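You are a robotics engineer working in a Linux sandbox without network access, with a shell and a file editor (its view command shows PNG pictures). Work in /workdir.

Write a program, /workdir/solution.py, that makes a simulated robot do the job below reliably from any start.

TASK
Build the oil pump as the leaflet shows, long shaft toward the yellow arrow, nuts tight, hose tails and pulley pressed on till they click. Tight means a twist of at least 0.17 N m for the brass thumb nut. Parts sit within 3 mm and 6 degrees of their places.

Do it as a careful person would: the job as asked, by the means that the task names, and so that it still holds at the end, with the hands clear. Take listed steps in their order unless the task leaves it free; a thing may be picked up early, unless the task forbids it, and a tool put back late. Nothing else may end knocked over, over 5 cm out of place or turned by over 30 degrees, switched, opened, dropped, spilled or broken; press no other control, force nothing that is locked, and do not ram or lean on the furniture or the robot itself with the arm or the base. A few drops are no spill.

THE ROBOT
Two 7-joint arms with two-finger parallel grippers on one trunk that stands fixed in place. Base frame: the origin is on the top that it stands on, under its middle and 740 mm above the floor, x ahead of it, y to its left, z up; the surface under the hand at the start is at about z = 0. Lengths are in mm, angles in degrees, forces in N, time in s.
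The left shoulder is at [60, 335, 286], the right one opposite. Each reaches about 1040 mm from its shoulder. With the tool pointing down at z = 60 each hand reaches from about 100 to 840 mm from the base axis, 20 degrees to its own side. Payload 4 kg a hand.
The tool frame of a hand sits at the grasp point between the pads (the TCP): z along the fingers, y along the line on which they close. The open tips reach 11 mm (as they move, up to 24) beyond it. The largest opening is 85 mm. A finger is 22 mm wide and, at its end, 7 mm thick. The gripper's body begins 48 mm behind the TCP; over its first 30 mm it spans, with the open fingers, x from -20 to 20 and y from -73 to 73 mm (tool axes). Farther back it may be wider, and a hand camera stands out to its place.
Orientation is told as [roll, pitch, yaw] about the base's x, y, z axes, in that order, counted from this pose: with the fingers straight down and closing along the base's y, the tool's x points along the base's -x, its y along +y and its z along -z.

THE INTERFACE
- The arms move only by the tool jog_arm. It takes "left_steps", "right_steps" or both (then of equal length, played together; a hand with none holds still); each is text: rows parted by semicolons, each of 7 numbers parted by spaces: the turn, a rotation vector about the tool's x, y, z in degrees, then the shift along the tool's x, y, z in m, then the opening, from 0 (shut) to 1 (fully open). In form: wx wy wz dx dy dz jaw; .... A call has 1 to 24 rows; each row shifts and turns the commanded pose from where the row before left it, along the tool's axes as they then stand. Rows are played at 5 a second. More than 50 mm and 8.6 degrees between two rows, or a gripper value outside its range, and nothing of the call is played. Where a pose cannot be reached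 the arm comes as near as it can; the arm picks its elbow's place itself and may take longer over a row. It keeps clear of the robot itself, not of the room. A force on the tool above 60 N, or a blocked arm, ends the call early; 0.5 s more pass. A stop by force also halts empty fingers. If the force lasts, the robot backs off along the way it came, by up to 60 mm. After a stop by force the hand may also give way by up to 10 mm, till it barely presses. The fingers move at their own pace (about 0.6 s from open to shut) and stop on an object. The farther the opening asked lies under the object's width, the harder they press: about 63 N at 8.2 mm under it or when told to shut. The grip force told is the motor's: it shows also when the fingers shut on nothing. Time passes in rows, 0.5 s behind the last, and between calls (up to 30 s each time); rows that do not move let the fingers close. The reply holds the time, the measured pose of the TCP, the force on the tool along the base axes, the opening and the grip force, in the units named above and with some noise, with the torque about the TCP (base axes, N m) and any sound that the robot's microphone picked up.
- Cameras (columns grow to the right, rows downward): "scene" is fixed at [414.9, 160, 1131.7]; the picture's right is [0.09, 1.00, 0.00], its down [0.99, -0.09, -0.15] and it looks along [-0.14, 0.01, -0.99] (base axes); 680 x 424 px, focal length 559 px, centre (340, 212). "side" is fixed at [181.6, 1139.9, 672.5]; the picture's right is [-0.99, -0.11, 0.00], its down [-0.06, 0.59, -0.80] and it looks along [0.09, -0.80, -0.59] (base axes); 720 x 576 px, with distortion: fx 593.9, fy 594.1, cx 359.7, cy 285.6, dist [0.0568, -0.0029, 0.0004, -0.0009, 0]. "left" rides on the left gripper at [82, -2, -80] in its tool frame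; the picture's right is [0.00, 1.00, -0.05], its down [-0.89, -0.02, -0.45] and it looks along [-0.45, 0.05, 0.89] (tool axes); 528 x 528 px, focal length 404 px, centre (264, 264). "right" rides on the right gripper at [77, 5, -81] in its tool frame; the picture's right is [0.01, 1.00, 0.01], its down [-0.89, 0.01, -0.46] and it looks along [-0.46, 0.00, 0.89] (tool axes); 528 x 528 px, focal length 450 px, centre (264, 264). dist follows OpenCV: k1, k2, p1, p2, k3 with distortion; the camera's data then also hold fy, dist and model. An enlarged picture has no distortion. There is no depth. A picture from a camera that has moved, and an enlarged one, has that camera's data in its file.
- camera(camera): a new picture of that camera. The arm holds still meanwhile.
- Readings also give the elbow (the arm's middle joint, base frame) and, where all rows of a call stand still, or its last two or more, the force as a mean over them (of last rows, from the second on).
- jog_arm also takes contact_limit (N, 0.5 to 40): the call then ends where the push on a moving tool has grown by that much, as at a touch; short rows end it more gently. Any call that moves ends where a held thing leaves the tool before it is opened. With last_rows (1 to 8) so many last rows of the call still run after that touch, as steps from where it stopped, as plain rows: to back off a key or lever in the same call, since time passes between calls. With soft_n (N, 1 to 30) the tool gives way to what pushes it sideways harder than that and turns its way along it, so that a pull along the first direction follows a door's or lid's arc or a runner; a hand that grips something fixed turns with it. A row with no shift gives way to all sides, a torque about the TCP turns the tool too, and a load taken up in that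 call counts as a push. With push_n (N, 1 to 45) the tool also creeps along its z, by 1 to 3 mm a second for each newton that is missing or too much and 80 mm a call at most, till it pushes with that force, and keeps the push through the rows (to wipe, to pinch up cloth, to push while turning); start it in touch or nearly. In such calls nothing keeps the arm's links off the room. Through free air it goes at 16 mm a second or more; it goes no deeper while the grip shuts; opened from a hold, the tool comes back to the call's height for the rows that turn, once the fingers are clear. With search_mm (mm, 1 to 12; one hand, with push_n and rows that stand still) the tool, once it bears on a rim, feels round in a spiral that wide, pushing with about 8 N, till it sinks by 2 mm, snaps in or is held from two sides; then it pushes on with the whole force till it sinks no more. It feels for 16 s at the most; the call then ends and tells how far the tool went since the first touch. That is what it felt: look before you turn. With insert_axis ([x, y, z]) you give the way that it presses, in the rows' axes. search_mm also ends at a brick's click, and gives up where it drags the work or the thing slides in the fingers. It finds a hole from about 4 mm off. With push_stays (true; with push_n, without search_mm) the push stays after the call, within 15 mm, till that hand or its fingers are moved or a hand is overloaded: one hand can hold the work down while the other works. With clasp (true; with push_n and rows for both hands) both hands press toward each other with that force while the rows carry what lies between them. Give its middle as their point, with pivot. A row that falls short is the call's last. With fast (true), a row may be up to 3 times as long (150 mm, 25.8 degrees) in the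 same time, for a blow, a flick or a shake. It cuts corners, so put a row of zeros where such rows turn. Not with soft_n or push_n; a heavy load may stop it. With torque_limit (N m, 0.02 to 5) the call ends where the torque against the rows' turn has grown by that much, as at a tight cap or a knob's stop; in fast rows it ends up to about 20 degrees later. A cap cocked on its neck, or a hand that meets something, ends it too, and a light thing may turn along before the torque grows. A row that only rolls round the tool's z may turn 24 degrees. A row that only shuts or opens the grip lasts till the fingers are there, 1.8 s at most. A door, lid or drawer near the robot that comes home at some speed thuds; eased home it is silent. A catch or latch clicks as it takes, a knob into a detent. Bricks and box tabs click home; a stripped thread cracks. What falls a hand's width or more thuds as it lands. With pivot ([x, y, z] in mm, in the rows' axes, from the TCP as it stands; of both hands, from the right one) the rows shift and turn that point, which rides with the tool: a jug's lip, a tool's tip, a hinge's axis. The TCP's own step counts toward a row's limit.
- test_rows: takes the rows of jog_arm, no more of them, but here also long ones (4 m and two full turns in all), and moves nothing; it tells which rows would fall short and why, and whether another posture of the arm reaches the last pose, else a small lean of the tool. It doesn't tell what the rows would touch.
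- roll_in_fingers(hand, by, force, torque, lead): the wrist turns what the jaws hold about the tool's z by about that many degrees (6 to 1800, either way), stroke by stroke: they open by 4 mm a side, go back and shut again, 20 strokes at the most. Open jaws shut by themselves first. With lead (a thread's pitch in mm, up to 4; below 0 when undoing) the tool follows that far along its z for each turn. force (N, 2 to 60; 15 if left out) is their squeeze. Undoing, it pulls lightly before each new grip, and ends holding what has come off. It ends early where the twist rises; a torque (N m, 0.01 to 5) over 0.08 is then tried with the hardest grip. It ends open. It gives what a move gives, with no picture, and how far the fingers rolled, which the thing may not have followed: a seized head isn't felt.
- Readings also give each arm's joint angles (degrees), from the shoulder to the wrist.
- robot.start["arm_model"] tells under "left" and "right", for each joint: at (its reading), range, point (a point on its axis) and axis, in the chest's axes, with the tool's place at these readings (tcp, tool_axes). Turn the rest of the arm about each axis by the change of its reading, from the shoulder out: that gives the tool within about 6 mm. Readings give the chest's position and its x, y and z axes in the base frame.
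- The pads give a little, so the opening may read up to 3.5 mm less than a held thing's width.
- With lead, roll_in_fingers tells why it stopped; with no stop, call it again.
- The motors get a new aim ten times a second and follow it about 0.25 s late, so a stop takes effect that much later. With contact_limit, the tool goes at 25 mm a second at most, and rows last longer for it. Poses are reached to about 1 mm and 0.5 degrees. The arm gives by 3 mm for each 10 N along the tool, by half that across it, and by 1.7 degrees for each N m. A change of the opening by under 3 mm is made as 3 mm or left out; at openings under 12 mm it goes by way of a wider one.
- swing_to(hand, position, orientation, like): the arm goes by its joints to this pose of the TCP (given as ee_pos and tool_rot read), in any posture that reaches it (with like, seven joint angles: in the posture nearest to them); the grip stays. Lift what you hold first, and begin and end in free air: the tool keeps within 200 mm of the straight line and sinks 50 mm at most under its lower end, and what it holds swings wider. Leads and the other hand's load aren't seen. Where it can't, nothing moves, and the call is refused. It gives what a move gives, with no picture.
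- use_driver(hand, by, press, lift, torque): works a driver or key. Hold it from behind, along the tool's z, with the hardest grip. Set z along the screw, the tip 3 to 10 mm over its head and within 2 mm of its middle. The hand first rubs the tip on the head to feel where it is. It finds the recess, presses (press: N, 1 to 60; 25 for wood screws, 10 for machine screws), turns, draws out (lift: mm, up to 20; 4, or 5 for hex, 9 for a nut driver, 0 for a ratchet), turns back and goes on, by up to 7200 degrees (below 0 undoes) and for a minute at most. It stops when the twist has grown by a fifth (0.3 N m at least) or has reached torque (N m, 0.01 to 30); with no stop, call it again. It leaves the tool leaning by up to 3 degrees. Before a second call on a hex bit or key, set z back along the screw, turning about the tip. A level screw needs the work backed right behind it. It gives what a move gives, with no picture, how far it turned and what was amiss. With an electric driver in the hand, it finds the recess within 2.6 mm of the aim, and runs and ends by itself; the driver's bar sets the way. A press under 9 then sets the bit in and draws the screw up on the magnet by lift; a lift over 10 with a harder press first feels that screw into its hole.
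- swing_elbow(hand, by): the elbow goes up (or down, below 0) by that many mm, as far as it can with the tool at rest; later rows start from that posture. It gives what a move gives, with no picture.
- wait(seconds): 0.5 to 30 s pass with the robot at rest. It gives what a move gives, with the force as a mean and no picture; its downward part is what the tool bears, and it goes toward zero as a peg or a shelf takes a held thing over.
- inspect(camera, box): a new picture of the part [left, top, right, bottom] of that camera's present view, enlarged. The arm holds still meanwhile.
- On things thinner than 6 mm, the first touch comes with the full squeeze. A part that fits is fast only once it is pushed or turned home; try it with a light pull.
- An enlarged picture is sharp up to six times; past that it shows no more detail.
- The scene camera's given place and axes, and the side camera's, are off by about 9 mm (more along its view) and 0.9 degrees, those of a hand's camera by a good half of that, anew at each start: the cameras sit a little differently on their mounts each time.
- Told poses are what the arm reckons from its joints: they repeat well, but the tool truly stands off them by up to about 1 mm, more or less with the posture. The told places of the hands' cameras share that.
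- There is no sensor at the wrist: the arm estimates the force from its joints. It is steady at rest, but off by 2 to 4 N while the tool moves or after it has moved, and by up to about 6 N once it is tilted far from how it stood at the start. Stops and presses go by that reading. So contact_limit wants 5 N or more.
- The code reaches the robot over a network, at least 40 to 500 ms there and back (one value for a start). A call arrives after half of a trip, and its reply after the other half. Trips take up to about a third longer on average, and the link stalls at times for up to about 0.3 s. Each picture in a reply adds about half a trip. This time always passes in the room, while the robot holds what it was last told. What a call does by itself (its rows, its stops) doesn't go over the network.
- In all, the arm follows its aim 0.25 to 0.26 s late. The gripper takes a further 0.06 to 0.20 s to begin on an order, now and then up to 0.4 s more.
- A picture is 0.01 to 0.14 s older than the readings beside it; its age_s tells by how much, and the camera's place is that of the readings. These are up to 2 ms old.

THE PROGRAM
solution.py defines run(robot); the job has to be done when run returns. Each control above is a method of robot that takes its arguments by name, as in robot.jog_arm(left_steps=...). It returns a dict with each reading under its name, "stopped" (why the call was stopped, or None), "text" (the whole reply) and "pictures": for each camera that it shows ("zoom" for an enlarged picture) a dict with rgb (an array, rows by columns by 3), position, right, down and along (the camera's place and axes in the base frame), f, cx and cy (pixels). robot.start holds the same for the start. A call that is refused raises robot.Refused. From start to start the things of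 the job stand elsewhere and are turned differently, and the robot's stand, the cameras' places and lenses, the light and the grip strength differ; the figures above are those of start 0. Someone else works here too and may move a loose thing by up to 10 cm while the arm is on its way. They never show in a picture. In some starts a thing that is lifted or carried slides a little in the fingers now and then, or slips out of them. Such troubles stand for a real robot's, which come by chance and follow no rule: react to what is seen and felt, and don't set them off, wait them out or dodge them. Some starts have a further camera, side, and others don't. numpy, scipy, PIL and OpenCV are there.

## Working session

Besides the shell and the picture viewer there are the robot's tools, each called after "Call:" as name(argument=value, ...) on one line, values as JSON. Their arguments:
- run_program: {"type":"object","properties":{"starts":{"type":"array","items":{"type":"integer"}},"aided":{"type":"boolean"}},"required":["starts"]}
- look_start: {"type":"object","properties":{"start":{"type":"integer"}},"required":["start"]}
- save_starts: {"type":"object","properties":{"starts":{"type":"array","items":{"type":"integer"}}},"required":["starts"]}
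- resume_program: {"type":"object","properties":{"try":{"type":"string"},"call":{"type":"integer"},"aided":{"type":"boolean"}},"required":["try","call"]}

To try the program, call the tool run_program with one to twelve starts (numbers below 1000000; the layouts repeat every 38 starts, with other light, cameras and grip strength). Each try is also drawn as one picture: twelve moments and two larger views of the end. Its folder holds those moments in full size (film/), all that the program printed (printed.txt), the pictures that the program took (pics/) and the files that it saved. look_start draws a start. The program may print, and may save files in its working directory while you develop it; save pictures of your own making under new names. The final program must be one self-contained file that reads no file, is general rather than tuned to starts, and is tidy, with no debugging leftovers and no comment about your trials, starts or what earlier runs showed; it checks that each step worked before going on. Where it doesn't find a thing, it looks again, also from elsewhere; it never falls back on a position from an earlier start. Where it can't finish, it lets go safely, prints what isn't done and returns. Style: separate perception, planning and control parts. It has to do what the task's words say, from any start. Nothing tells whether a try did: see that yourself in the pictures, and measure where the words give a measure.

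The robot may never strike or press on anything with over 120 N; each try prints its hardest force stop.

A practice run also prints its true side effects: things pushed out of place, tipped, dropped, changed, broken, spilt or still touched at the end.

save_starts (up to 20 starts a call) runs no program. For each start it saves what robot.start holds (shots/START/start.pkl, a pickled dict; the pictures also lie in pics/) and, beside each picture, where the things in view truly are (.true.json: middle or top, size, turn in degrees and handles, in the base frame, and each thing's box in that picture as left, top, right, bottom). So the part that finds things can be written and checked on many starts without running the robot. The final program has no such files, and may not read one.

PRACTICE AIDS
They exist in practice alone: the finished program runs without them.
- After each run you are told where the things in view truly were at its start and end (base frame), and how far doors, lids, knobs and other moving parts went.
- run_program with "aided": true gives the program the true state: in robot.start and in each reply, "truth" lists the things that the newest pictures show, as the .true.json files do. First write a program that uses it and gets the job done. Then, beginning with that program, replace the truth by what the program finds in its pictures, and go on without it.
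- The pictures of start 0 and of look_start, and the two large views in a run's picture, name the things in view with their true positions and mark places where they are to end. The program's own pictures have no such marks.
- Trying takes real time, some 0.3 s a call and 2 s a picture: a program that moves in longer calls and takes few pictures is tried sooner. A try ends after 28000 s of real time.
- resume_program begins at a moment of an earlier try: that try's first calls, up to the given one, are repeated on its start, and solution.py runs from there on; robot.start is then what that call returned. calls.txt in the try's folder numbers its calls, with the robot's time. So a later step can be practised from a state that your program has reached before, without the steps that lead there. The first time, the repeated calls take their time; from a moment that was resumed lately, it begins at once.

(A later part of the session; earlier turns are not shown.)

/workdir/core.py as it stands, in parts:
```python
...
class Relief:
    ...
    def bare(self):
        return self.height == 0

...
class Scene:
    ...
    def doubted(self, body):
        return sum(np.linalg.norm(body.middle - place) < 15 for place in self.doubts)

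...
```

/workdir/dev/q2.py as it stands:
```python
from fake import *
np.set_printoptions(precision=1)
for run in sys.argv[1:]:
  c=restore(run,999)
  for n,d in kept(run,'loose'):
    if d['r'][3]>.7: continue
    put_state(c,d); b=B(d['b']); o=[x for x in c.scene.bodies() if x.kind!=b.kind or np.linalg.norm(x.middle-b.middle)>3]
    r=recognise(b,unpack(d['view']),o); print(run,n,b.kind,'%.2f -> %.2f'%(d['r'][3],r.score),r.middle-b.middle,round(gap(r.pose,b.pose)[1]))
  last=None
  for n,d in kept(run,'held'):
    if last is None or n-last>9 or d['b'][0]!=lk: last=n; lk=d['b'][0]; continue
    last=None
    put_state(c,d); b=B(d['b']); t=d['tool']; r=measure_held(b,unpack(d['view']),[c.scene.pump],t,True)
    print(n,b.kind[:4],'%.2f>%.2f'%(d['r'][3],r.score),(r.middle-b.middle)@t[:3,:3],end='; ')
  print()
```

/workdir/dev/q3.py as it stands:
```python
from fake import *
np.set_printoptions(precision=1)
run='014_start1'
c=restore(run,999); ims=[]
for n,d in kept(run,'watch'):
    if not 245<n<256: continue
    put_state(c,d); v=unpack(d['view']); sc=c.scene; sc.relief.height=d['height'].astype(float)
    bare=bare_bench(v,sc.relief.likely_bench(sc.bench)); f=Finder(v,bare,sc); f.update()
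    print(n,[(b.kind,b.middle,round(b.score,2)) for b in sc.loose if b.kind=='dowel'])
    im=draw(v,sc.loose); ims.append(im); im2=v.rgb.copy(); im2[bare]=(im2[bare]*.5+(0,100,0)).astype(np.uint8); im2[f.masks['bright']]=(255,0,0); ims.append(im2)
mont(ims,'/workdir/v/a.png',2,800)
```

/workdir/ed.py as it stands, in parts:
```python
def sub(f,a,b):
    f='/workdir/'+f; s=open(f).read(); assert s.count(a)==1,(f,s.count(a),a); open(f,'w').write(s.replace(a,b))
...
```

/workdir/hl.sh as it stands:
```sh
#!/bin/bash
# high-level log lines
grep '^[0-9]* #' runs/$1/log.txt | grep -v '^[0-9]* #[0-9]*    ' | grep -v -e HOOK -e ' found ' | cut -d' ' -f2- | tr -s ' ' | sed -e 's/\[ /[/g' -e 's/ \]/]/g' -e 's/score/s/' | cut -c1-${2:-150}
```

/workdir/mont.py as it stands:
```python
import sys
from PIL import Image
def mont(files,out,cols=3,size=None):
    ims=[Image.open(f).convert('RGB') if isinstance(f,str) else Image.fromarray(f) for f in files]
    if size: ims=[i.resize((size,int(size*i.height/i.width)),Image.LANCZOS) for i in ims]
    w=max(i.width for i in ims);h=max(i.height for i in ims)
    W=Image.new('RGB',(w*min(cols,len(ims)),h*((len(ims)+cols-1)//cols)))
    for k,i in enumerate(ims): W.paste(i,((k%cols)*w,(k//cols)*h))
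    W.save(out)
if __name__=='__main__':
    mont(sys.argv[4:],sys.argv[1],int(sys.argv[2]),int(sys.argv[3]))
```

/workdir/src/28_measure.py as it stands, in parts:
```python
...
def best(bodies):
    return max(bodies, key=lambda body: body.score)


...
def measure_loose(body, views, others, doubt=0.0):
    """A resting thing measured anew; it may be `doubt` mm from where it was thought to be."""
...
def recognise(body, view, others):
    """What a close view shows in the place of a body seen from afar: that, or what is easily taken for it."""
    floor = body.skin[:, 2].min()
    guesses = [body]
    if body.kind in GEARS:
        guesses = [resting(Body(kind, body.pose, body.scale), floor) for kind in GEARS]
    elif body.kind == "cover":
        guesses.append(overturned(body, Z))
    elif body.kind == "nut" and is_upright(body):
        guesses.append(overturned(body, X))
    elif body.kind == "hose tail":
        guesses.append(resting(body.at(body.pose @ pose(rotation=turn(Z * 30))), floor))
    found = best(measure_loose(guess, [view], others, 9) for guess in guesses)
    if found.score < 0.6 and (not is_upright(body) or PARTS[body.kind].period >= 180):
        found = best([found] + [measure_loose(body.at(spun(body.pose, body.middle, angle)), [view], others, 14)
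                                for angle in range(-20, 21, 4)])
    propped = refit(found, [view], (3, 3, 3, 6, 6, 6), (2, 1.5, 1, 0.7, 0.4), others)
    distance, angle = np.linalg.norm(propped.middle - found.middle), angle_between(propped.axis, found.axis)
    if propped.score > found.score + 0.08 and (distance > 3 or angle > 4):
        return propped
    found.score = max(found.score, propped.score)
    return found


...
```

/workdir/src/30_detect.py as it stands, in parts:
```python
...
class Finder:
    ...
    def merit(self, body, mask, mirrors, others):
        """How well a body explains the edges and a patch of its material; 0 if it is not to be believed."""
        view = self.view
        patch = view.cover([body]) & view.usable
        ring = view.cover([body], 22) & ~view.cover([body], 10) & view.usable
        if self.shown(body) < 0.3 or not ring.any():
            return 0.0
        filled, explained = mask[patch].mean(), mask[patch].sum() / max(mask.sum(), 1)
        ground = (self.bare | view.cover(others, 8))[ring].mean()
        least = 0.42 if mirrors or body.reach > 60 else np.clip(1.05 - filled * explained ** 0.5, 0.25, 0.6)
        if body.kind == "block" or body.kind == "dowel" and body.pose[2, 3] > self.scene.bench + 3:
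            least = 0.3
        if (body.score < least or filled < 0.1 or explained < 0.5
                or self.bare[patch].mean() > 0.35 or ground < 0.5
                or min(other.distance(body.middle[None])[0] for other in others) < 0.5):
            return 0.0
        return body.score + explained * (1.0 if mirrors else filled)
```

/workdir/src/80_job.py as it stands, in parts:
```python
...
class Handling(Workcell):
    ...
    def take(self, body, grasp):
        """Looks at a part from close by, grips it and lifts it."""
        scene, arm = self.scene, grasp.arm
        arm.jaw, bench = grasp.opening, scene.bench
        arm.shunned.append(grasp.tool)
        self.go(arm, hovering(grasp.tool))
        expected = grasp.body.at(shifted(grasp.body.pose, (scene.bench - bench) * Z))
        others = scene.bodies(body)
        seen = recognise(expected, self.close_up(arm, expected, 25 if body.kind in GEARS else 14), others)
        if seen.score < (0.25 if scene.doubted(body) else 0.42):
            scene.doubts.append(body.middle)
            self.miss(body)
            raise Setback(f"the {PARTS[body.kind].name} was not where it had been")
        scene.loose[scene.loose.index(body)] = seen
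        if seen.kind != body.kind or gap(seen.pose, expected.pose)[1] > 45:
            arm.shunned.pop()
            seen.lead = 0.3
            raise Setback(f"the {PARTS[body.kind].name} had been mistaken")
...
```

View /workdir/v/a.png

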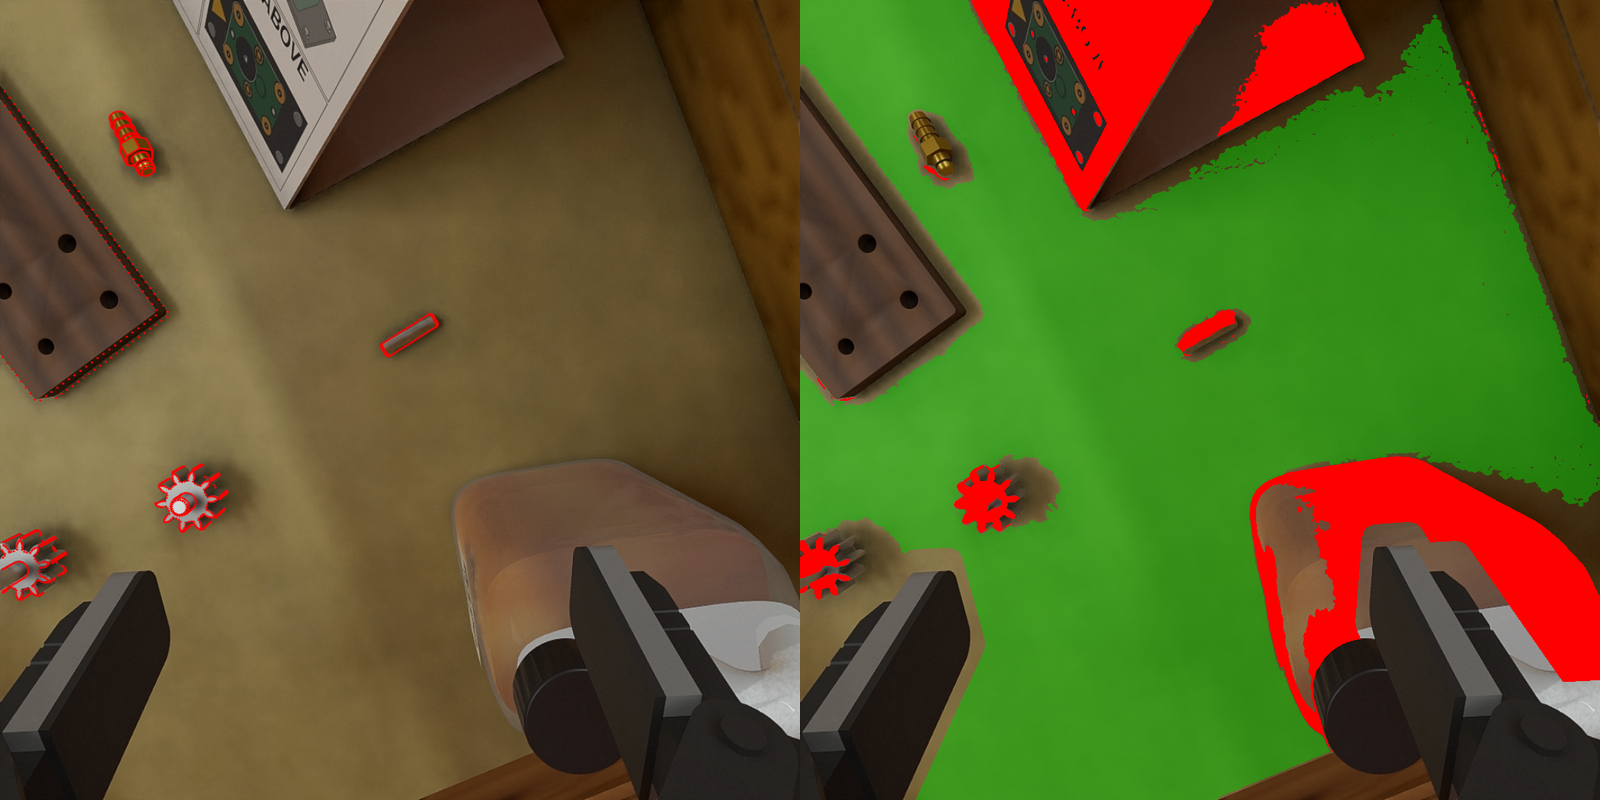

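```bash
cd /workdir && export OMP_NUM_THREADS=1 && grep found runs/014_start1/log.txt | grep -o -e '#[0-9]*' -e "('do'[^)]*)" | tr '\n' ' ' && cd dev && sed -i 's/245<n<256/170<n<220/' q3.py && python3 q3.py
```

```text
#51 ('do', 345, -171) ('do', 349, -213) #59 ('do', 345, -171) ('do', 349, -213) #66 ('do', 350, -215) ('do', 346, -173) #173 ('do', 350, -215) ('do', 536, 17) ('do', 321, 134) #217 ('do', 536, 17) ('do', 338, 138) #252 ('do', 536, 17) ('do', 553, -322) #269 ('do', 553, -322) ('do', 328, 119) #293 ('do', 553, -322) ('do', 361, 259) 173 [('dowel', array([ 349.5, -214.9,   20.3]), 0.62), ('dowel', array([535.5,  17.4,   0.7]), 0.32), ('dowel', array([320.9, 134.1,  31.5]), 0.52)]
217 [('dowel', array([535.5,  17.4,   0.7]), 0.32), ('dowel', array([337.8, 138.3,  31.5]), 0.43)]
```

View /workdir/v/a.png

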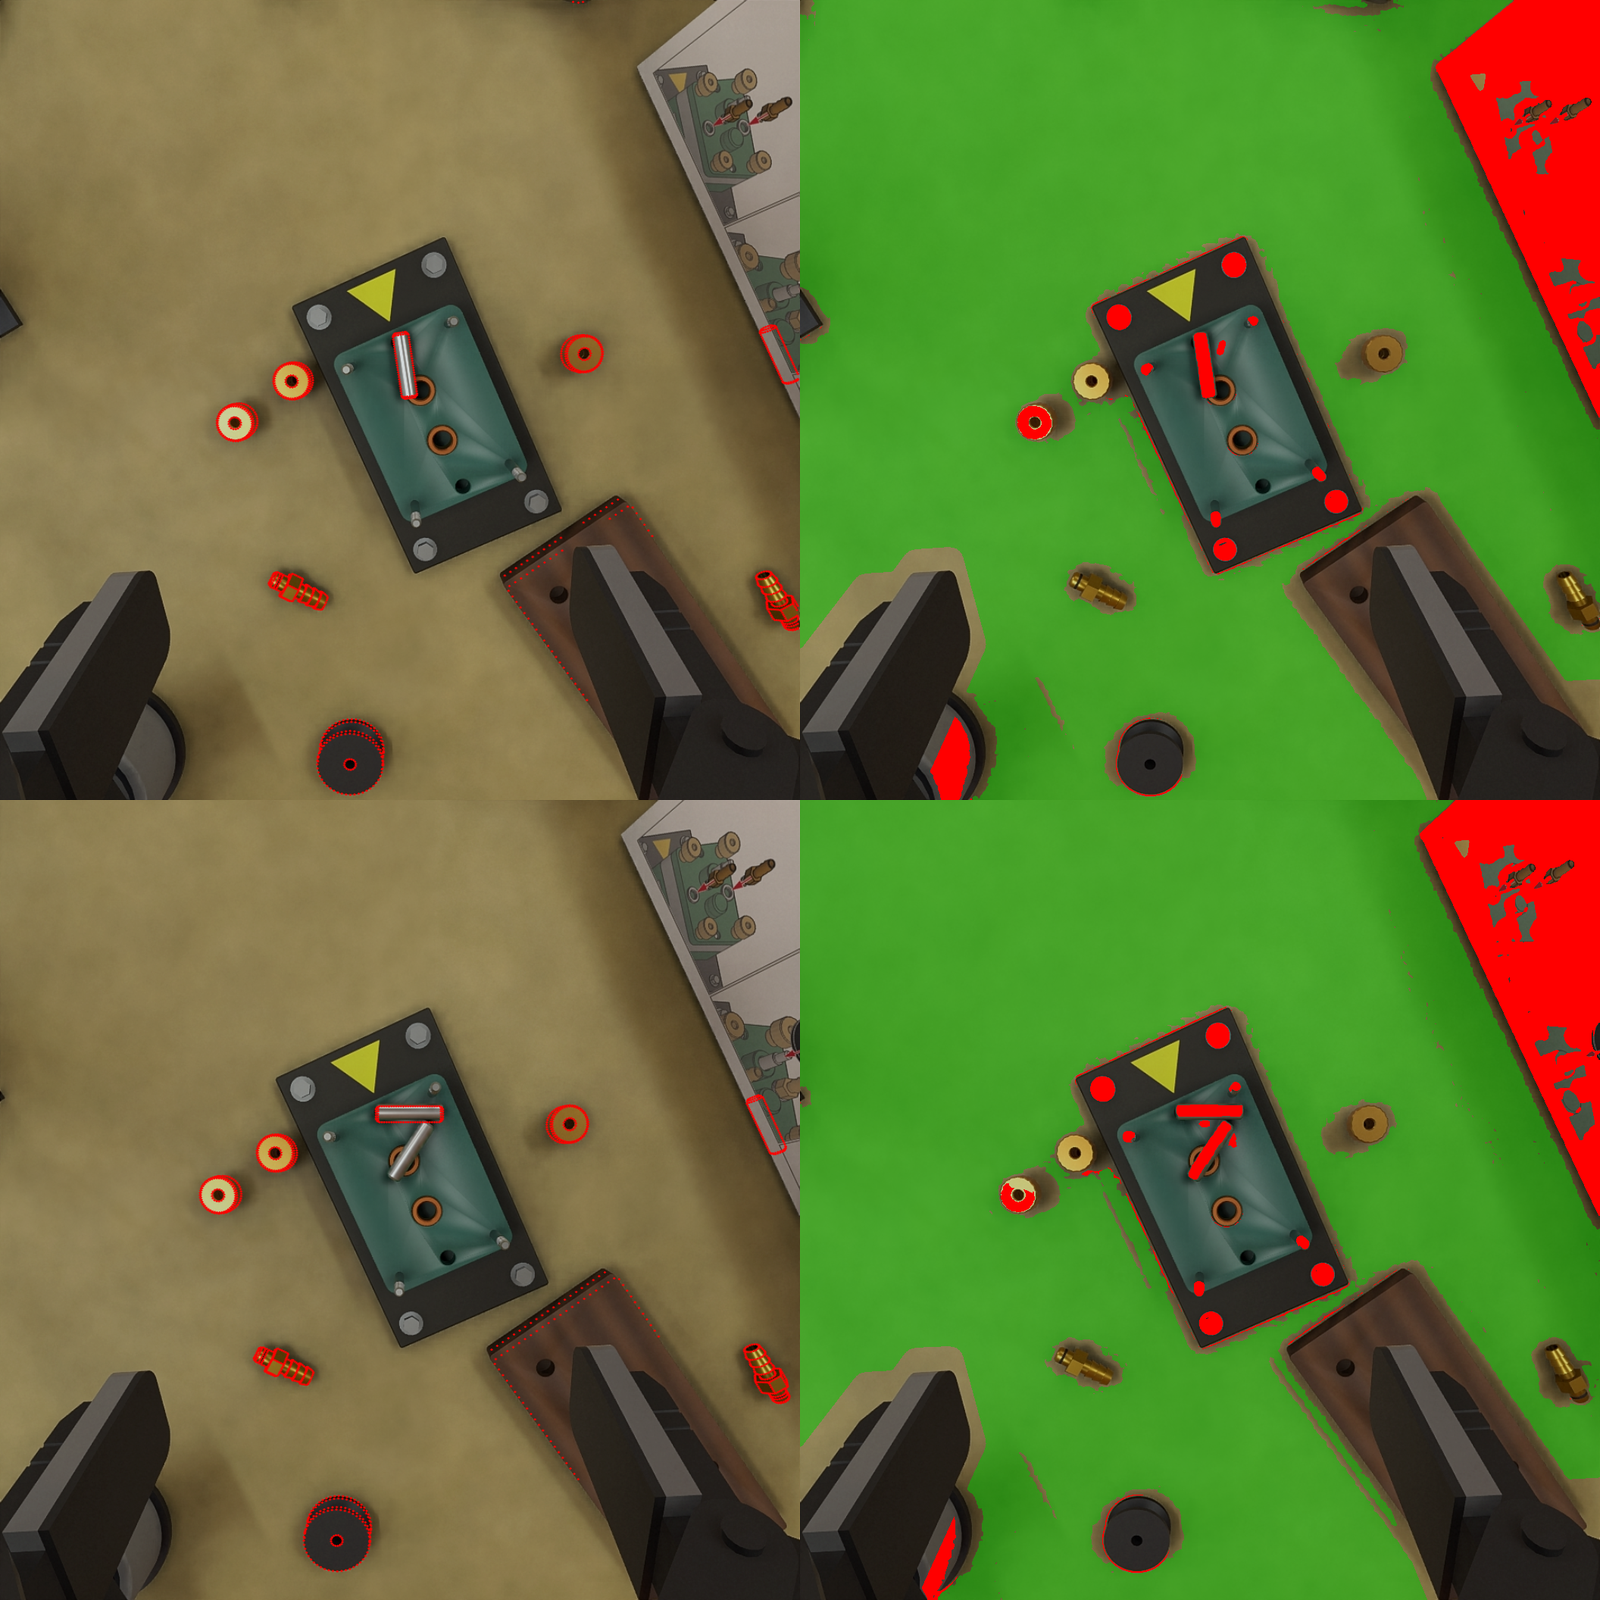

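```bash
cd /workdir && export OMP_NUM_THREADS=1 && python3 - <<'E'
from ed import *
sub('src/30_detect.py','''or self.bare[patch].mean() > 0.35 or ground < 0.5
''','''or self.bare[patch].mean() > 0.35 or ground < (0.72 if body.kind == "dowel" else 0.5)
''')
sub('src/28_measure.py','''best(measure_loose(guess, [view], others, 9) for guess in guesses)''','''best(measure_loose(guess, [view], others, doubt) for guess in guesses for doubt in (0, 9))''')
sub('src/80_job.py','''(0.25 if scene.doubted(body) else 0.42)''','''(0.25 if scene.doubted(body) or body.kind == "dowel" else 0.42)''')
E
python3 build.py dev/log.py dev/trace.py && cd dev && python3 q3.py && python3 q2.py 014_start0 014_start1 014_start4 014_start10 2>&1 | cut -c1-900
```

```text
173 [('dowel', array([ 349.5, -214.9,   20.3]), 0.62), ('dowel', array([320.9, 134.1,  31.5]), 0.52)]
217 [('dowel', array([535.5,  17.4,   0.7]), 0.32), ('dowel', array([337.8, 138.3,  31.5]), 0.43)]
014_start0 236 cover 0.66 -> 0.66 [ 0.  -0.7 -0.1] 0
88 bush 0.86>0.85 [-0.2  0.  -0.1]; 110 bush 0.86>0.86 [ 0.1 -0.1  0.1]; 132 dowe 0.84>0.85 [ 1.7 -0.2 -1.3]; 162 dowe 0.75>0.76 [-0.3 -0.7 -0.2]; 192 case 0.89>0.88 [-0.2 -0.1 -0.1]; 209 long 0.77>0.76 [-0.2 -0.6 -0.2]; 226 shor 0.78>0.77 [0.4 0.2 0.3]; 243 cove 0.51>0.50 [-0.4  0.1 -0.3]; 261 nut 0.83>0.83 [-0.1 -0.1 -0.1]; 289 nut 0.87>0.88 [ 0.2 -0.1  0.1]; 315 nut 0.83>0.83 [-0.2 -0.1 -0.2]; 342 nut 0.87>0.87 [-0.2 -0.2 -0.1]; 368 hose 0.71>0.71 [ 0.5 -0.2  0.3]; 390 hose 0.60>0.60 [-0.1 -0.1 -0.1]; 408 hose 0.68>0.68 [ 0.3 -0.2  0.2]; 428 pull 0.85>0.85 [ 0.2 -0.   0.2]; 
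014_start1 210 dowel 0.22 -> 0.27 [ 1.9 -8.5  0. ] 16
014_start1 232 dowel 0.46 -> 0.73 [ 0.5 -0.1 -0. ] 0
014_start1 245 dowel 0.38 -> 0.45 [ 2.9 -1.4 -0. ] 4
014_start1 257 dowel 0.46 -> 0.46 [ 3.7  9.2 -0. ] 0
014_start1 286 dowel 0.34 -> 0.74 [ 0.2 -1.   0. ] 0
014_start1 295 dowel 0.51 -> 0.52 [-0.3  0.5  0. ] 6
76 bush 0.92>0.92 [ 0.4 -0.1  1.6]; 99 bush 0.91>0.91 [-0.   0.7  0.1]; 123 dowe 0.86>0.86 [-0.2 -0.6 -0.2]; 152 dowe 0.56>0.56 [7.4 0.1 4.5]; 184 dowe 0.80>0.77 [0.  0.6 0.1]; 226 dowe 0.65>0.65 [0.1 0.1 1. ]; 239 dowe 0.69>0.68 [-3.9  0.2 -0.5]; 280 dowe 0.63>0.63 [-0.4 -0.3 -0.3]; 
014_start4 234 dowel 0.28 -> 0.79 [1.3 0.1 0. ] 0
014_start4 243 dowel 0.32 -> 0.37 [ -1.3 -14.2  -0. ] 0
014_start4 259 dowel 0.68 -> 0.68 [-0.3 -0.3  0. ] 0
014_start4 272 dowel 0.40 -> 0.43 [ 1.  -2.6 -0. ] 3
014_start4 285 dowel 0.68 -> 0.68 [0.6 0.4 0. ] 0
014_start4 298 dowel 0.70 -> 0.70 [0.3 0.3 0. ] 1
014_start4 311 dowel 0.40 -> 0.67 [ 0.5 -0.5  0. ] 0
014_start4 325 dowel 0.40 -> 0.45 [-0.   1.5  0. ] 4
014_start4 338 dowel 0.39 -> 0.45 [0.2 0.8 0. ] 3
014_start4 351 dowel 0.68 -> 0.68 [0.7 0.3 0. ] 0
014_start4 364 dowel 0.69 -> 0.69 [ 0.9  0.3 -0. ] 0
014_start4 390 dowel 0.44 -> 0.68 [ 0.2 -0.1 -0. ] 0
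014_start4 403 dowel 0.69 -> 0.69 [ 0.9 -0.3  0. ] 0
014_start4 442 dowel 0.68 -> 0.68 [ 0.6  0.3 -0. ] 0
014_start4 468 dowel 0.40 -> 0.73 [0.7 0.  0. ] 0
014_start4 507 dowel 0.40 -> 0.71 [ 1.  -0.1  0. ] 0
78 bush 0.91>0.91 [0.  0.3 0.1]; 123 bush 0.90>0.91 [ 0.  -0.3 -0. ]; 148 dowe 0.60>0.49 [ 0.1 -0.1  0. ]; 187 dowe 0.79>0.77 [-0.1  0.5 -0. ]; 215 dowe 0.75>0.74 [ 0. -0.  0.]; 228 dowe 0.75>0.75 [0.1 0.1 0.1]; 266 dowe 0.79>0.79 [-0.1  0.4 -0. ]; 279 dowe 0.82>0.82 [-0.1 -0.1 -0.1]; 292 dowe 0.84>0.82 [ 0.1 -0.1  0.1]; 305 dowe 0.75>0.75 [ 0.1 -0.3  0. ]; 319 dowe 0.80>0.80 [-0.1  0.4 -0.1]; 332 dowe 0.79>0.77 [-0.1 -0.2 -0.1]; 345 dowe 0.85>0.85 [-0.2 -0.2 -0.1]; 358 dowe 0.82>0.81 [-0.3 -0.  -0.2]; 371 dowe 0.84>0.84 [-0.3 -0.1 -0.2]; 384 dowe 0.77>0.77 [ 0.2 -0.2  0.1]; 397 dowe 0.77>0.74 [-0.3 -0.1 -0.2]; 410 dowe 0.75>0.76 [ 0.1 -0.2  0.1]; 423 dowe 0.82>0.82 [0.3 0.3 0.2]; 436 dowe 0.85>0.84 [ 0.1 -0.4  0.1]; 449 dowe 0.79>0.81 [ 0.2 -0.2  0.1]; 462 dowe 0.81>0.80 [ 0.  -0.2  0. ]; 475 dowe 0.85>0.84 [-0.2 -0.  -0.2]; 488 dowe 0.83>0.83 [-0.  0. -0.]; 501 dowe 0.82>0.83 [-0.1 -0.
014_start10 215 long gear 0.57 -> 0.57 [0.  3.1 0. ] 0
014_start10 253 cover 0.66 -> 0.66 [-1.5 -0.  -0.1] 0
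86 bush 0.91>0.91 [-0.3  0.  -0.2]; 110 bush 0.86>0.86 [-0.3  0.  -0.2]; 134 dowe 0.70>0.70 [ 0.6 -0.6 -0.4]; 161 dowe 0.69>0.69 [ 1.2 -0.2 -1.4]; 206 case 0.79>0.80 [ 0.6 -0.5 -0.1]; 224 long 0.70>0.70 [-0.4  0.3 -0.4]; 243 shor 0.81>0.81 [-0.2 -0.4 -0.2]; 262 cove 0.59>0.59 [-0.2 -0.3 -0.2]; 282 nut 0.82>0.82 [-0.1 -0.4 -0.1]; 302 nut 0.85>0.83 [ 0.1 -0.2  0.1]; 340 nut 0.83>0.82 [-0.4  0.  -0.3]; 368 nut 0.87>0.87 [-0.7 -0.  -0.5]; 396 nut 0.87>0.87 [ 0.1 -0.1  0.1]; 413 nut 0.84>0.84 [-0.1 -0.4 -0.1]; 450 hose 0.74>0.74 [0.2 0.5 0.2]; 474 hose 0.76>0.76 [-0.2  0.4 -0.2]; 489 hose 0.66>0.61 [ 0.3 -0.6  0.2]; 512 pull 0.87>0.86 [ 0. -0. -0.]; 
```

Call:
run_program(starts=[1,4,13,24], aided=true)

```text
start 1: the program ran to its end; ended at 1755 s after 755 calls; force stops 0; side effects: none; picture: runs/017_start1/film.png
truly, at the start (base frame, mm): gear case middle [518.0, 339.0, 5.0], turned 137.0 degrees; pump cover middle [188.0, 490.0, 8.0], turned 35.0 degrees; long shaft gear middle [265.0, -326.0, 36.0], turned 128.0 degrees; short shaft gear middle [380.0, -342.0, 17.0], turned -168.0 degrees; bronze bush middle [153.0, -259.0, 2.0], turned -65.0 degrees; dowel pin middle [345.0, -171.0, 21.0], turned -88.0 degrees; bronze bush middle [211.0, -201.0, 2.0], turned -2.0 degrees; dowel pin middle [349.0, -213.0, 21.0], turned -42.0 degrees; hose tail middle [181.0, 37.0, 3.0], turned -59.0 degrees; hose tail middle [461.0, -132.0, 3.0], turned 90.0 degrees; brass thumb nut middle [422.0, 84.0, 5.0], turned -144.0 degrees; brass thumb nut middle [253.0, 161.0, 5.0], turned -177.0 degrees; brass thumb nut middle [208.0, 156.0, 5.0], turned -131.0 degrees; brass thumb nut middle [377.0, 380.0, 5.0], turned -5.0 degrees; belt pulley middle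 [151.0, -86.0, 3.0], turned 58.0 degrees; jerrycan cap middle [535.0, -462.0, 186.0], turned -111.0 degrees
truly, at the end (base frame, mm): gear case middle [320.0, 99.0, 37.0], turned 84.0 degrees; pump cover middle [319.0, 99.0, 59.0], turned -96.0 degrees; long shaft gear middle [321.0, 116.0, 56.0], turned -178.0 degrees; short shaft gear middle [318.0, 82.0, 37.0], turned 113.0 degrees; bronze bush middle [318.0, 83.0, 21.0], turned -138.0 degrees; dowel pin middle [325.0, 148.0, 34.0], turned -48.0 degrees; bronze bush middle [321.0, 116.0, 21.0], turned -8.0 degrees; dowel pin middle [314.0, 51.0, 34.0], turned -89.0 degrees; hose tail middle [349.0, 96.0, 69.0], turned -65.0 degrees; hose tail middle [289.0, 102.0, 69.0], turned -141.0 degrees; brass thumb nut middle [293.0, 149.0, 66.0], turned -81.0 degrees; brass thumb nut middle [356.0, 143.0, 66.0], turned 19.0 degrees; brass thumb nut middle [347.0, 49.0, 66.0], turned -135.0 degrees; brass thumb nut middle [283.0, 56.0, 66.0], turned -106.0 degrees; belt pulley middle [321.0, 116.0, 93.0], turned -154.0 degrees; jerrycan cap middle [528.0, -491.0, 186.0], turned -101.0 degrees
Trying again: the gear case was not gripped.
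Trying again: the gear case slipped out of the fingers.
Trying again: the short shaft gear slipped out of the fingers.
Trying again: the pump cover slipped out of the fingers.
Trying again: the brass thumb nut slipped out of the fingers.
Trying again: the belt pulley slipped out of the fingers.
The oil pump is built.

start 4: the program ran to its end; ended at 554 s after 365 calls; force stops 0; side effects: none; picture: runs/017_start4/film.png
truly, at the start (base frame, mm): gear case middle [251.0, 408.0, 9.0], turned -106.0 degrees; pump cover middle [578.0, 235.0, 12.0], turned -35.0 degrees; long shaft gear middle [302.0, -102.0, 41.0], turned -95.0 degrees; short shaft gear middle [172.0, -294.0, 22.0], turned -98.0 degrees; bronze bush middle [442.0, -46.0, 6.0], turned 124.0 degrees; dowel pin middle [259.0, -296.0, 25.0], turned -97.0 degrees; bronze bush middle [396.0, -199.0, 6.0], turned -12.0 degrees; dowel pin middle [254.0, -339.0, 25.0], turned -97.0 degrees; hose tail middle [161.0, -146.0, 7.0], turned 139.0 degrees; hose tail middle [428.0, -330.0, 7.0], turned 161.0 degrees; brass thumb nut middle [417.0, 452.0, 9.0], turned 162.0 degrees; brass thumb nut middle [426.0, 129.0, 9.0], turned 92.0 degrees; brass thumb nut middle [268.0, 235.0, 9.0], turned -17.0 degrees; brass thumb nut middle [187.0, 81.0, 9.0], turned 16.0 degrees; belt pulley middle [417.0, -137.0, 7.0], turned 8.0 degrees; oil pump leaflet middle [610.0, -101.0, 141.0], turned -94.0 degrees
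truly, at the end (base frame, mm): gear case middle [314.0, 12.0, 42.0], turned 87.0 degrees; pump cover middle [578.0, 235.0, 12.0], turned -35.0 degrees; long shaft gear middle [315.0, 28.0, 61.0], turned 37.0 degrees; short shaft gear middle [172.0, -294.0, 22.0], turned -98.0 degrees; bronze bush middle [313.0, -6.0, 25.0], turned 148.0 degrees; dowel pin middle [317.0, 62.0, 39.0], turned -116.0 degrees; bronze bush middle [315.0, 28.0, 25.0], turned 56.0 degrees; dowel pin middle [311.0, -39.0, 39.0], turned -59.0 degrees; hose tail middle [161.0, -146.0, 7.0], turned 139.0 degrees; hose tail middle [428.0, -330.0, 7.0], turned 161.0 degrees; brass thumb nut middle [417.0, 452.0, 9.0], turned 162.0 degrees; brass thumb nut middle [426.0, 129.0, 9.0], turned 92.0 degrees; brass thumb nut middle [268.0, 235.0, 9.0], turned -17.0 degrees; brass thumb nut middle [187.0, 81.0, 9.0], turned 16.0 degrees; belt pulley middle [417.0, -137.0, 7.0], turned 8.0 degrees; jerrycan cap middle [588.0, -601.0, 189.0], turned -74.0 degrees
Trying again: the short shaft gear had been mistaken.
Trying again: the short shaft gear had been mistaken.
Trying again: the short shaft gear had been mistaken.
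Trying again: the short shaft gear had been mistaken.
Trying again: the short shaft gear had been mistaken.
Trying again: the short shaft gear had been mistaken.
Trying again: the short shaft gear had been mistaken.
Trying again: the short shaft gear had been mistaken.
Stopped: the short shaft gear had been mistaken 9

start 13: the program ran to its end; ended at 1739 s after 762 calls; force stops 0; side effects: none; picture: runs/017_start13/film.png
truly, at the start (base frame, mm): gear case middle [150.0, -78.0, 9.0], turned -101.0 degrees; pump cover middle [444.0, 14.0, 12.0], turned -95.0 degrees; long shaft gear middle [530.0, -479.0, 42.0], turned 12.0 degrees; short shaft gear middle [165.0, -708.0, 22.0], turned -90.0 degrees; bronze bush middle [491.0, -384.0, 6.0], turned 59.0 degrees; dowel pin middle [371.0, -598.0, 26.0], turned -136.0 degrees; bronze bush middle [89.0, 48.0, 6.0], turned -9.0 degrees; dowel pin middle [384.0, -641.0, 26.0], turned -132.0 degrees; hose tail middle [255.0, -637.0, 7.0], turned 19.0 degrees; hose tail middle [129.0, -580.0, 7.0], turned -133.0 degrees; brass thumb nut middle [422.0, -160.0, 10.0], turned -82.0 degrees; brass thumb nut middle [354.0, -23.0, 10.0], turned 176.0 degrees; brass thumb nut middle [323.0, -76.0, 10.0], turned -16.0 degrees; brass thumb nut middle [303.0, 239.0, 10.0], turned 74.0 degrees; belt pulley middle [154.0, -265.0, 7.0], turned 39.0 degrees; oil pump leaflet middle [612.0, -174.0, 123.0], turned -88.0 degrees
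truly, at the end (base frame, mm): gear case middle [304.0, -268.0, 43.0], turned -88.0 degrees; pump cover middle [304.0, -269.0, 66.0], turned -88.0 degrees; long shaft gear middle [303.0, -251.0, 62.0], turned 163.0 degrees; short shaft gear middle [304.0, -286.0, 43.0], turned 109.0 degrees; bronze bush middle [303.0, -251.0, 26.0], turned -44.0 degrees; dowel pin middle [302.0, -217.0, 40.0], turned 21.0 degrees; bronze bush middle [304.0, -286.0, 26.0], turned -8.0 degrees; dowel pin middle [305.0, -320.0, 40.0], turned -167.0 degrees; hose tail middle [273.0, -270.0, 76.0], turned -58.0 degrees; hose tail middle [336.0, -268.0, 76.0], turned 62.0 degrees; brass thumb nut middle [269.0, -220.0, 73.0], turned -33.0 degrees; brass thumb nut middle [338.0, -317.0, 73.0], turned 78.0 degrees; brass thumb nut middle [336.0, -219.0, 73.0], turned 175.0 degrees; brass thumb nut middle [271.0, -319.0, 73.0], turned -133.0 degrees; belt pulley middle [303.0, -251.0, 101.0], turned 7.0 degrees; parts block middle [380.0, -549.0, 8.0], turned -73.0 degrees
Trying again: the bronze bush was not gripped.
Trying again: the left hand did not get where it was sent.
Trying again: the right hand did not get where it was sent.
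Trying again: the right hand did not get where it was sent.
Trying again: the left hand did not get where it was sent.
Trying again: the belt pulley slipped out of the fingers.
The oil pump is built.

start 24: the program ran to its end; ended at 1212 s after 627 calls; force stops 0; side effects: none; picture: runs/017_start24/film.png
truly, at the start (base frame, mm): gear case middle [189.0, 351.0, 2.0], turned 3.0 degrees; pump cover middle [328.0, 322.0, 5.0], turned 78.0 degrees; long shaft gear middle [146.0, 161.0, 8.0], turned 123.0 degrees; short shaft gear middle [89.0, 13.0, 15.0], turned -77.0 degrees; bronze bush middle [249.0, -68.0, -1.0], turned -82.0 degrees; dowel pin middle [213.0, -256.0, 18.0], turned -89.0 degrees; bronze bush middle [373.0, -73.0, -1.0], turned -88.0 degrees; dowel pin middle [214.0, -299.0, 18.0], turned -89.0 degrees; hose tail middle [395.0, -32.0, 0.0], turned 163.0 degrees; hose tail middle [408.0, -318.0, 0.0], turned 42.0 degrees; brass thumb nut middle [447.0, 327.0, 3.0], turned -151.0 degrees; brass thumb nut middle [581.0, 355.0, 3.0], turned 73.0 degrees; brass thumb nut middle [106.0, 136.0, 3.0], turned 11.0 degrees; brass thumb nut middle [242.0, 434.0, 3.0], turned -111.0 degrees; belt pulley middle [409.0, 34.0, 0.0], turned -21.0 degrees; oil pump leaflet middle [598.0, 49.0, 125.0], turned -85.0 degrees
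truly, at the end (base frame, mm): gear case middle [283.0, 83.0, 35.0], turned -95.0 degrees; pump cover middle [328.0, 322.0, 5.0], turned 78.0 degrees; long shaft gear middle [146.0, 161.0, 8.0], turned 123.0 degrees; short shaft gear middle [89.0, 13.0, 15.0], turned -77.0 degrees; bronze bush middle [282.0, 65.0, 18.0], turned -60.0 degrees; dowel pin middle [279.0, 33.0, 32.0], turned -126.0 degrees; bronze bush middle [285.0, 100.0, 18.0], turned -80.0 degrees; dowel pin middle [287.0, 132.0, 32.0], turned -94.0 degrees; hose tail middle [395.0, -32.0, 0.0], turned 163.0 degrees; hose tail middle [408.0, -318.0, 0.0], turned 42.0 degrees; brass thumb nut middle [447.0, 327.0, 3.0], turned -151.0 degrees; brass thumb nut middle [581.0, 355.0, 3.0], turned 73.0 degrees; brass thumb nut middle [106.0, 136.0, 3.0], turned 11.0 degrees; brass thumb nut middle [242.0, 434.0, 3.0], turned -111.0 degrees; belt pulley middle [409.0, 34.0, 0.0], turned -21.0 degrees; jerrycan cap middle [546.0, -535.0, 183.0], turned -75.0 degrees
Trying again: the long shaft gear had been mistaken.
Trying again: no long shaft gear was found.
Trying again: the long shaft gear had been mistaken.
Trying again: no long shaft gear was found.
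Trying again: the long shaft gear had been mistaken.
Trying again: no long shaft gear was found.
Trying again: no long shaft gear was found.
Trying again: the long shaft gear had been mistaken.
Stopped: the long shaft gear had been mistaken 10
```

```bash
cd /workdir && ./hl.sh 017_start4 140 | tail -n 42 | head -24; echo; ./hl.sh 017_start24 140 | tail -n 22; ls runs/017_start4/*gear_loose* runs/017_start24/*gear_loose*
```

```text
#206 lowered False [0.6 0.81 12.98]
#211 held True [0.45 0.21 0.76] [-0.25 -3.48 -2.59] s 0.831
#213 pump [0. -0.44 -0.01] s 0.674
#215 lowered True [-0.33 -0.51 0.77]
#218 pump [-0.04 0.07 -0.04] s 0.645
#218 seated case [-0.09 0.09 0.45] [-0.27 -0.14 0.38] s 0.87
#218 ===== long gear (18, 0)
#218 chosen left cost 13.861 direct True open 25.637 width 11.637 tilt 0.0 [301.12 -102.62 40.91]
#220 recognise long gear -> long gear [0.5 0.18 -0.01] ang 0.03 tilt 0.001 s 0.735
#224 held False [-0.73 -0.48 0.64] [-0.2 0.65 -0.02] s 0.625
#224 held False [-0.42 -0.04 0.62] [-0.19 0.67 -0.11] s 0.625
#227 held True [0.09 0. 0.07] [-0.01 0.05 0.19] s 0.617
#229 pump [0.77 0.42 0.02] s 0.858
#231 lowered True [17.18 0.2 -12.15]
#235 pump [-0.28 0.05 -0.05] s 0.672
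#235 seated long gear [-0.01 0.25 -0.52] [-0.18 0.28 -0.02] s 0.785
#235 ===== short gear (-18, 0)
#235 chosen right cost 60.319 direct True open 25.637 width 11.637 tilt 30.0 [171.37 -295.01 21.48]
#240 recognise short gear -> long gear [0.66 0.66 19.47] ang 0.072 tilt 0.001 s 0.799
#240 PRINT Trying again: the short shaft gear had been mistaken.
#249 chosen right cost 59.984 direct True open 25.637 width 11.637 tilt 30.0 [171.85 -293.84 21.61]
#251 recognise short gear -> long gear [-0.03 -0.27 19.48] ang 0.057 tilt 0.001 s 0.792
#251 PRINT Trying again: the short shaft gear had been mistaken.
#258 chosen right cost 60.286 direct True open 25.637 width 11.637 tilt 30.0 [171.93 -294.09 21.61]

#189 pump [-0.08 -0.15 0.04] s 0.784
#191 lowered True [0.21 -0.41 1.22]
#195 pump [0.04 0.13 0.03] s 0.682
#195 seated case [0.02 0.12 0.68] [-0.08 0.06 0.13] s 0.806
#195 ===== long gear (18, 0)
#195 chosen right cost 142.858 direct False open 25.478 width 11.478 tilt 2.29 [146.82 161.83 8.77]
#197 recognise long gear -> short gear [17.05 -2.79 5.7] ang 0.212 tilt 107.274 s 0.576
#197 PRINT Trying again: the long shaft gear had been mistaken.
#297 PRINT Trying again: no long shaft gear was found.
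#305 chosen right cost 147.28 direct False open 25.478 width 11.478 tilt 2.66 [145.91 160.86 8.7]
#311 recognise long gear -> short gear [17.85 -2.01 5.73] ang 0.635 tilt 107.266 s 0.593
#311 PRINT Trying again: the long shaft gear had been mistaken.
#405 PRINT Trying again: no long shaft gear was found.
#412 chosen right cost 144.216 direct False open 19.478 width 11.478 tilt 2.764 [146.09 161.45 8.7]
#414 recognise long gear -> short gear [17.79 -2.52 5.7] ang 0.506 tilt 107.332 s 0.59
#414 PRINT Trying again: the long shaft gear had been mistaken.
#515 PRINT Trying again: no long shaft gear was found.
#613 PRINT Trying again: no long shaft gear was found.
#622 chosen right cost 146.984 direct False open 25.478 width 11.478 tilt 2.642 [146.2 161.27 8.7]
#626 recognise long gear -> short gear [17.54 -2.63 5.78] ang 0.863 tilt 107.272 s 0.585
#626 PRINT Trying again: the long shaft gear had been mistaken.
#626 PRINT Stopped: the long shaft gear had been mistaken 10
runs/017_start24/d197_longgear_loose.jpg
runs/017_start24/d311_longgear_loose.jpg
runs/017_start24/d414_longgear_loose.jpg
runs/017_start24/d626_longgear_loose.jpg
runs/017_start4/d220_longgear_loose.jpg
runs/017_start4/d240_shortgear_loose.jpg
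runs/017_start4/d251_shortgear_loose.jpg
runs/017_start4/d260_shortgear_loose.jpg
runs/017_start4/d283_shortgear_loose.jpg
runs/017_start4/d314_shortgear_loose.jpg
runs/017_start4/d339_shortgear_loose.jpg
runs/017_start4/d348_shortgear_loose.jpg
runs/017_start4/d364_shortgear_loose.jpg
```

```bash
cd /workdir && python3 - <<'E'
from mont import mont
from PIL import Image
import numpy as np
fs=['runs/017_start24/d197_longgear_loose.jpg','runs/017_start4/d240_shortgear_loose.jpg','runs/017_start4/d220_longgear_loose.jpg']
mont([np.array(Image.open(f)) for f in fs],'v/a.png',3,520)
E
```

```text
(no output)
```

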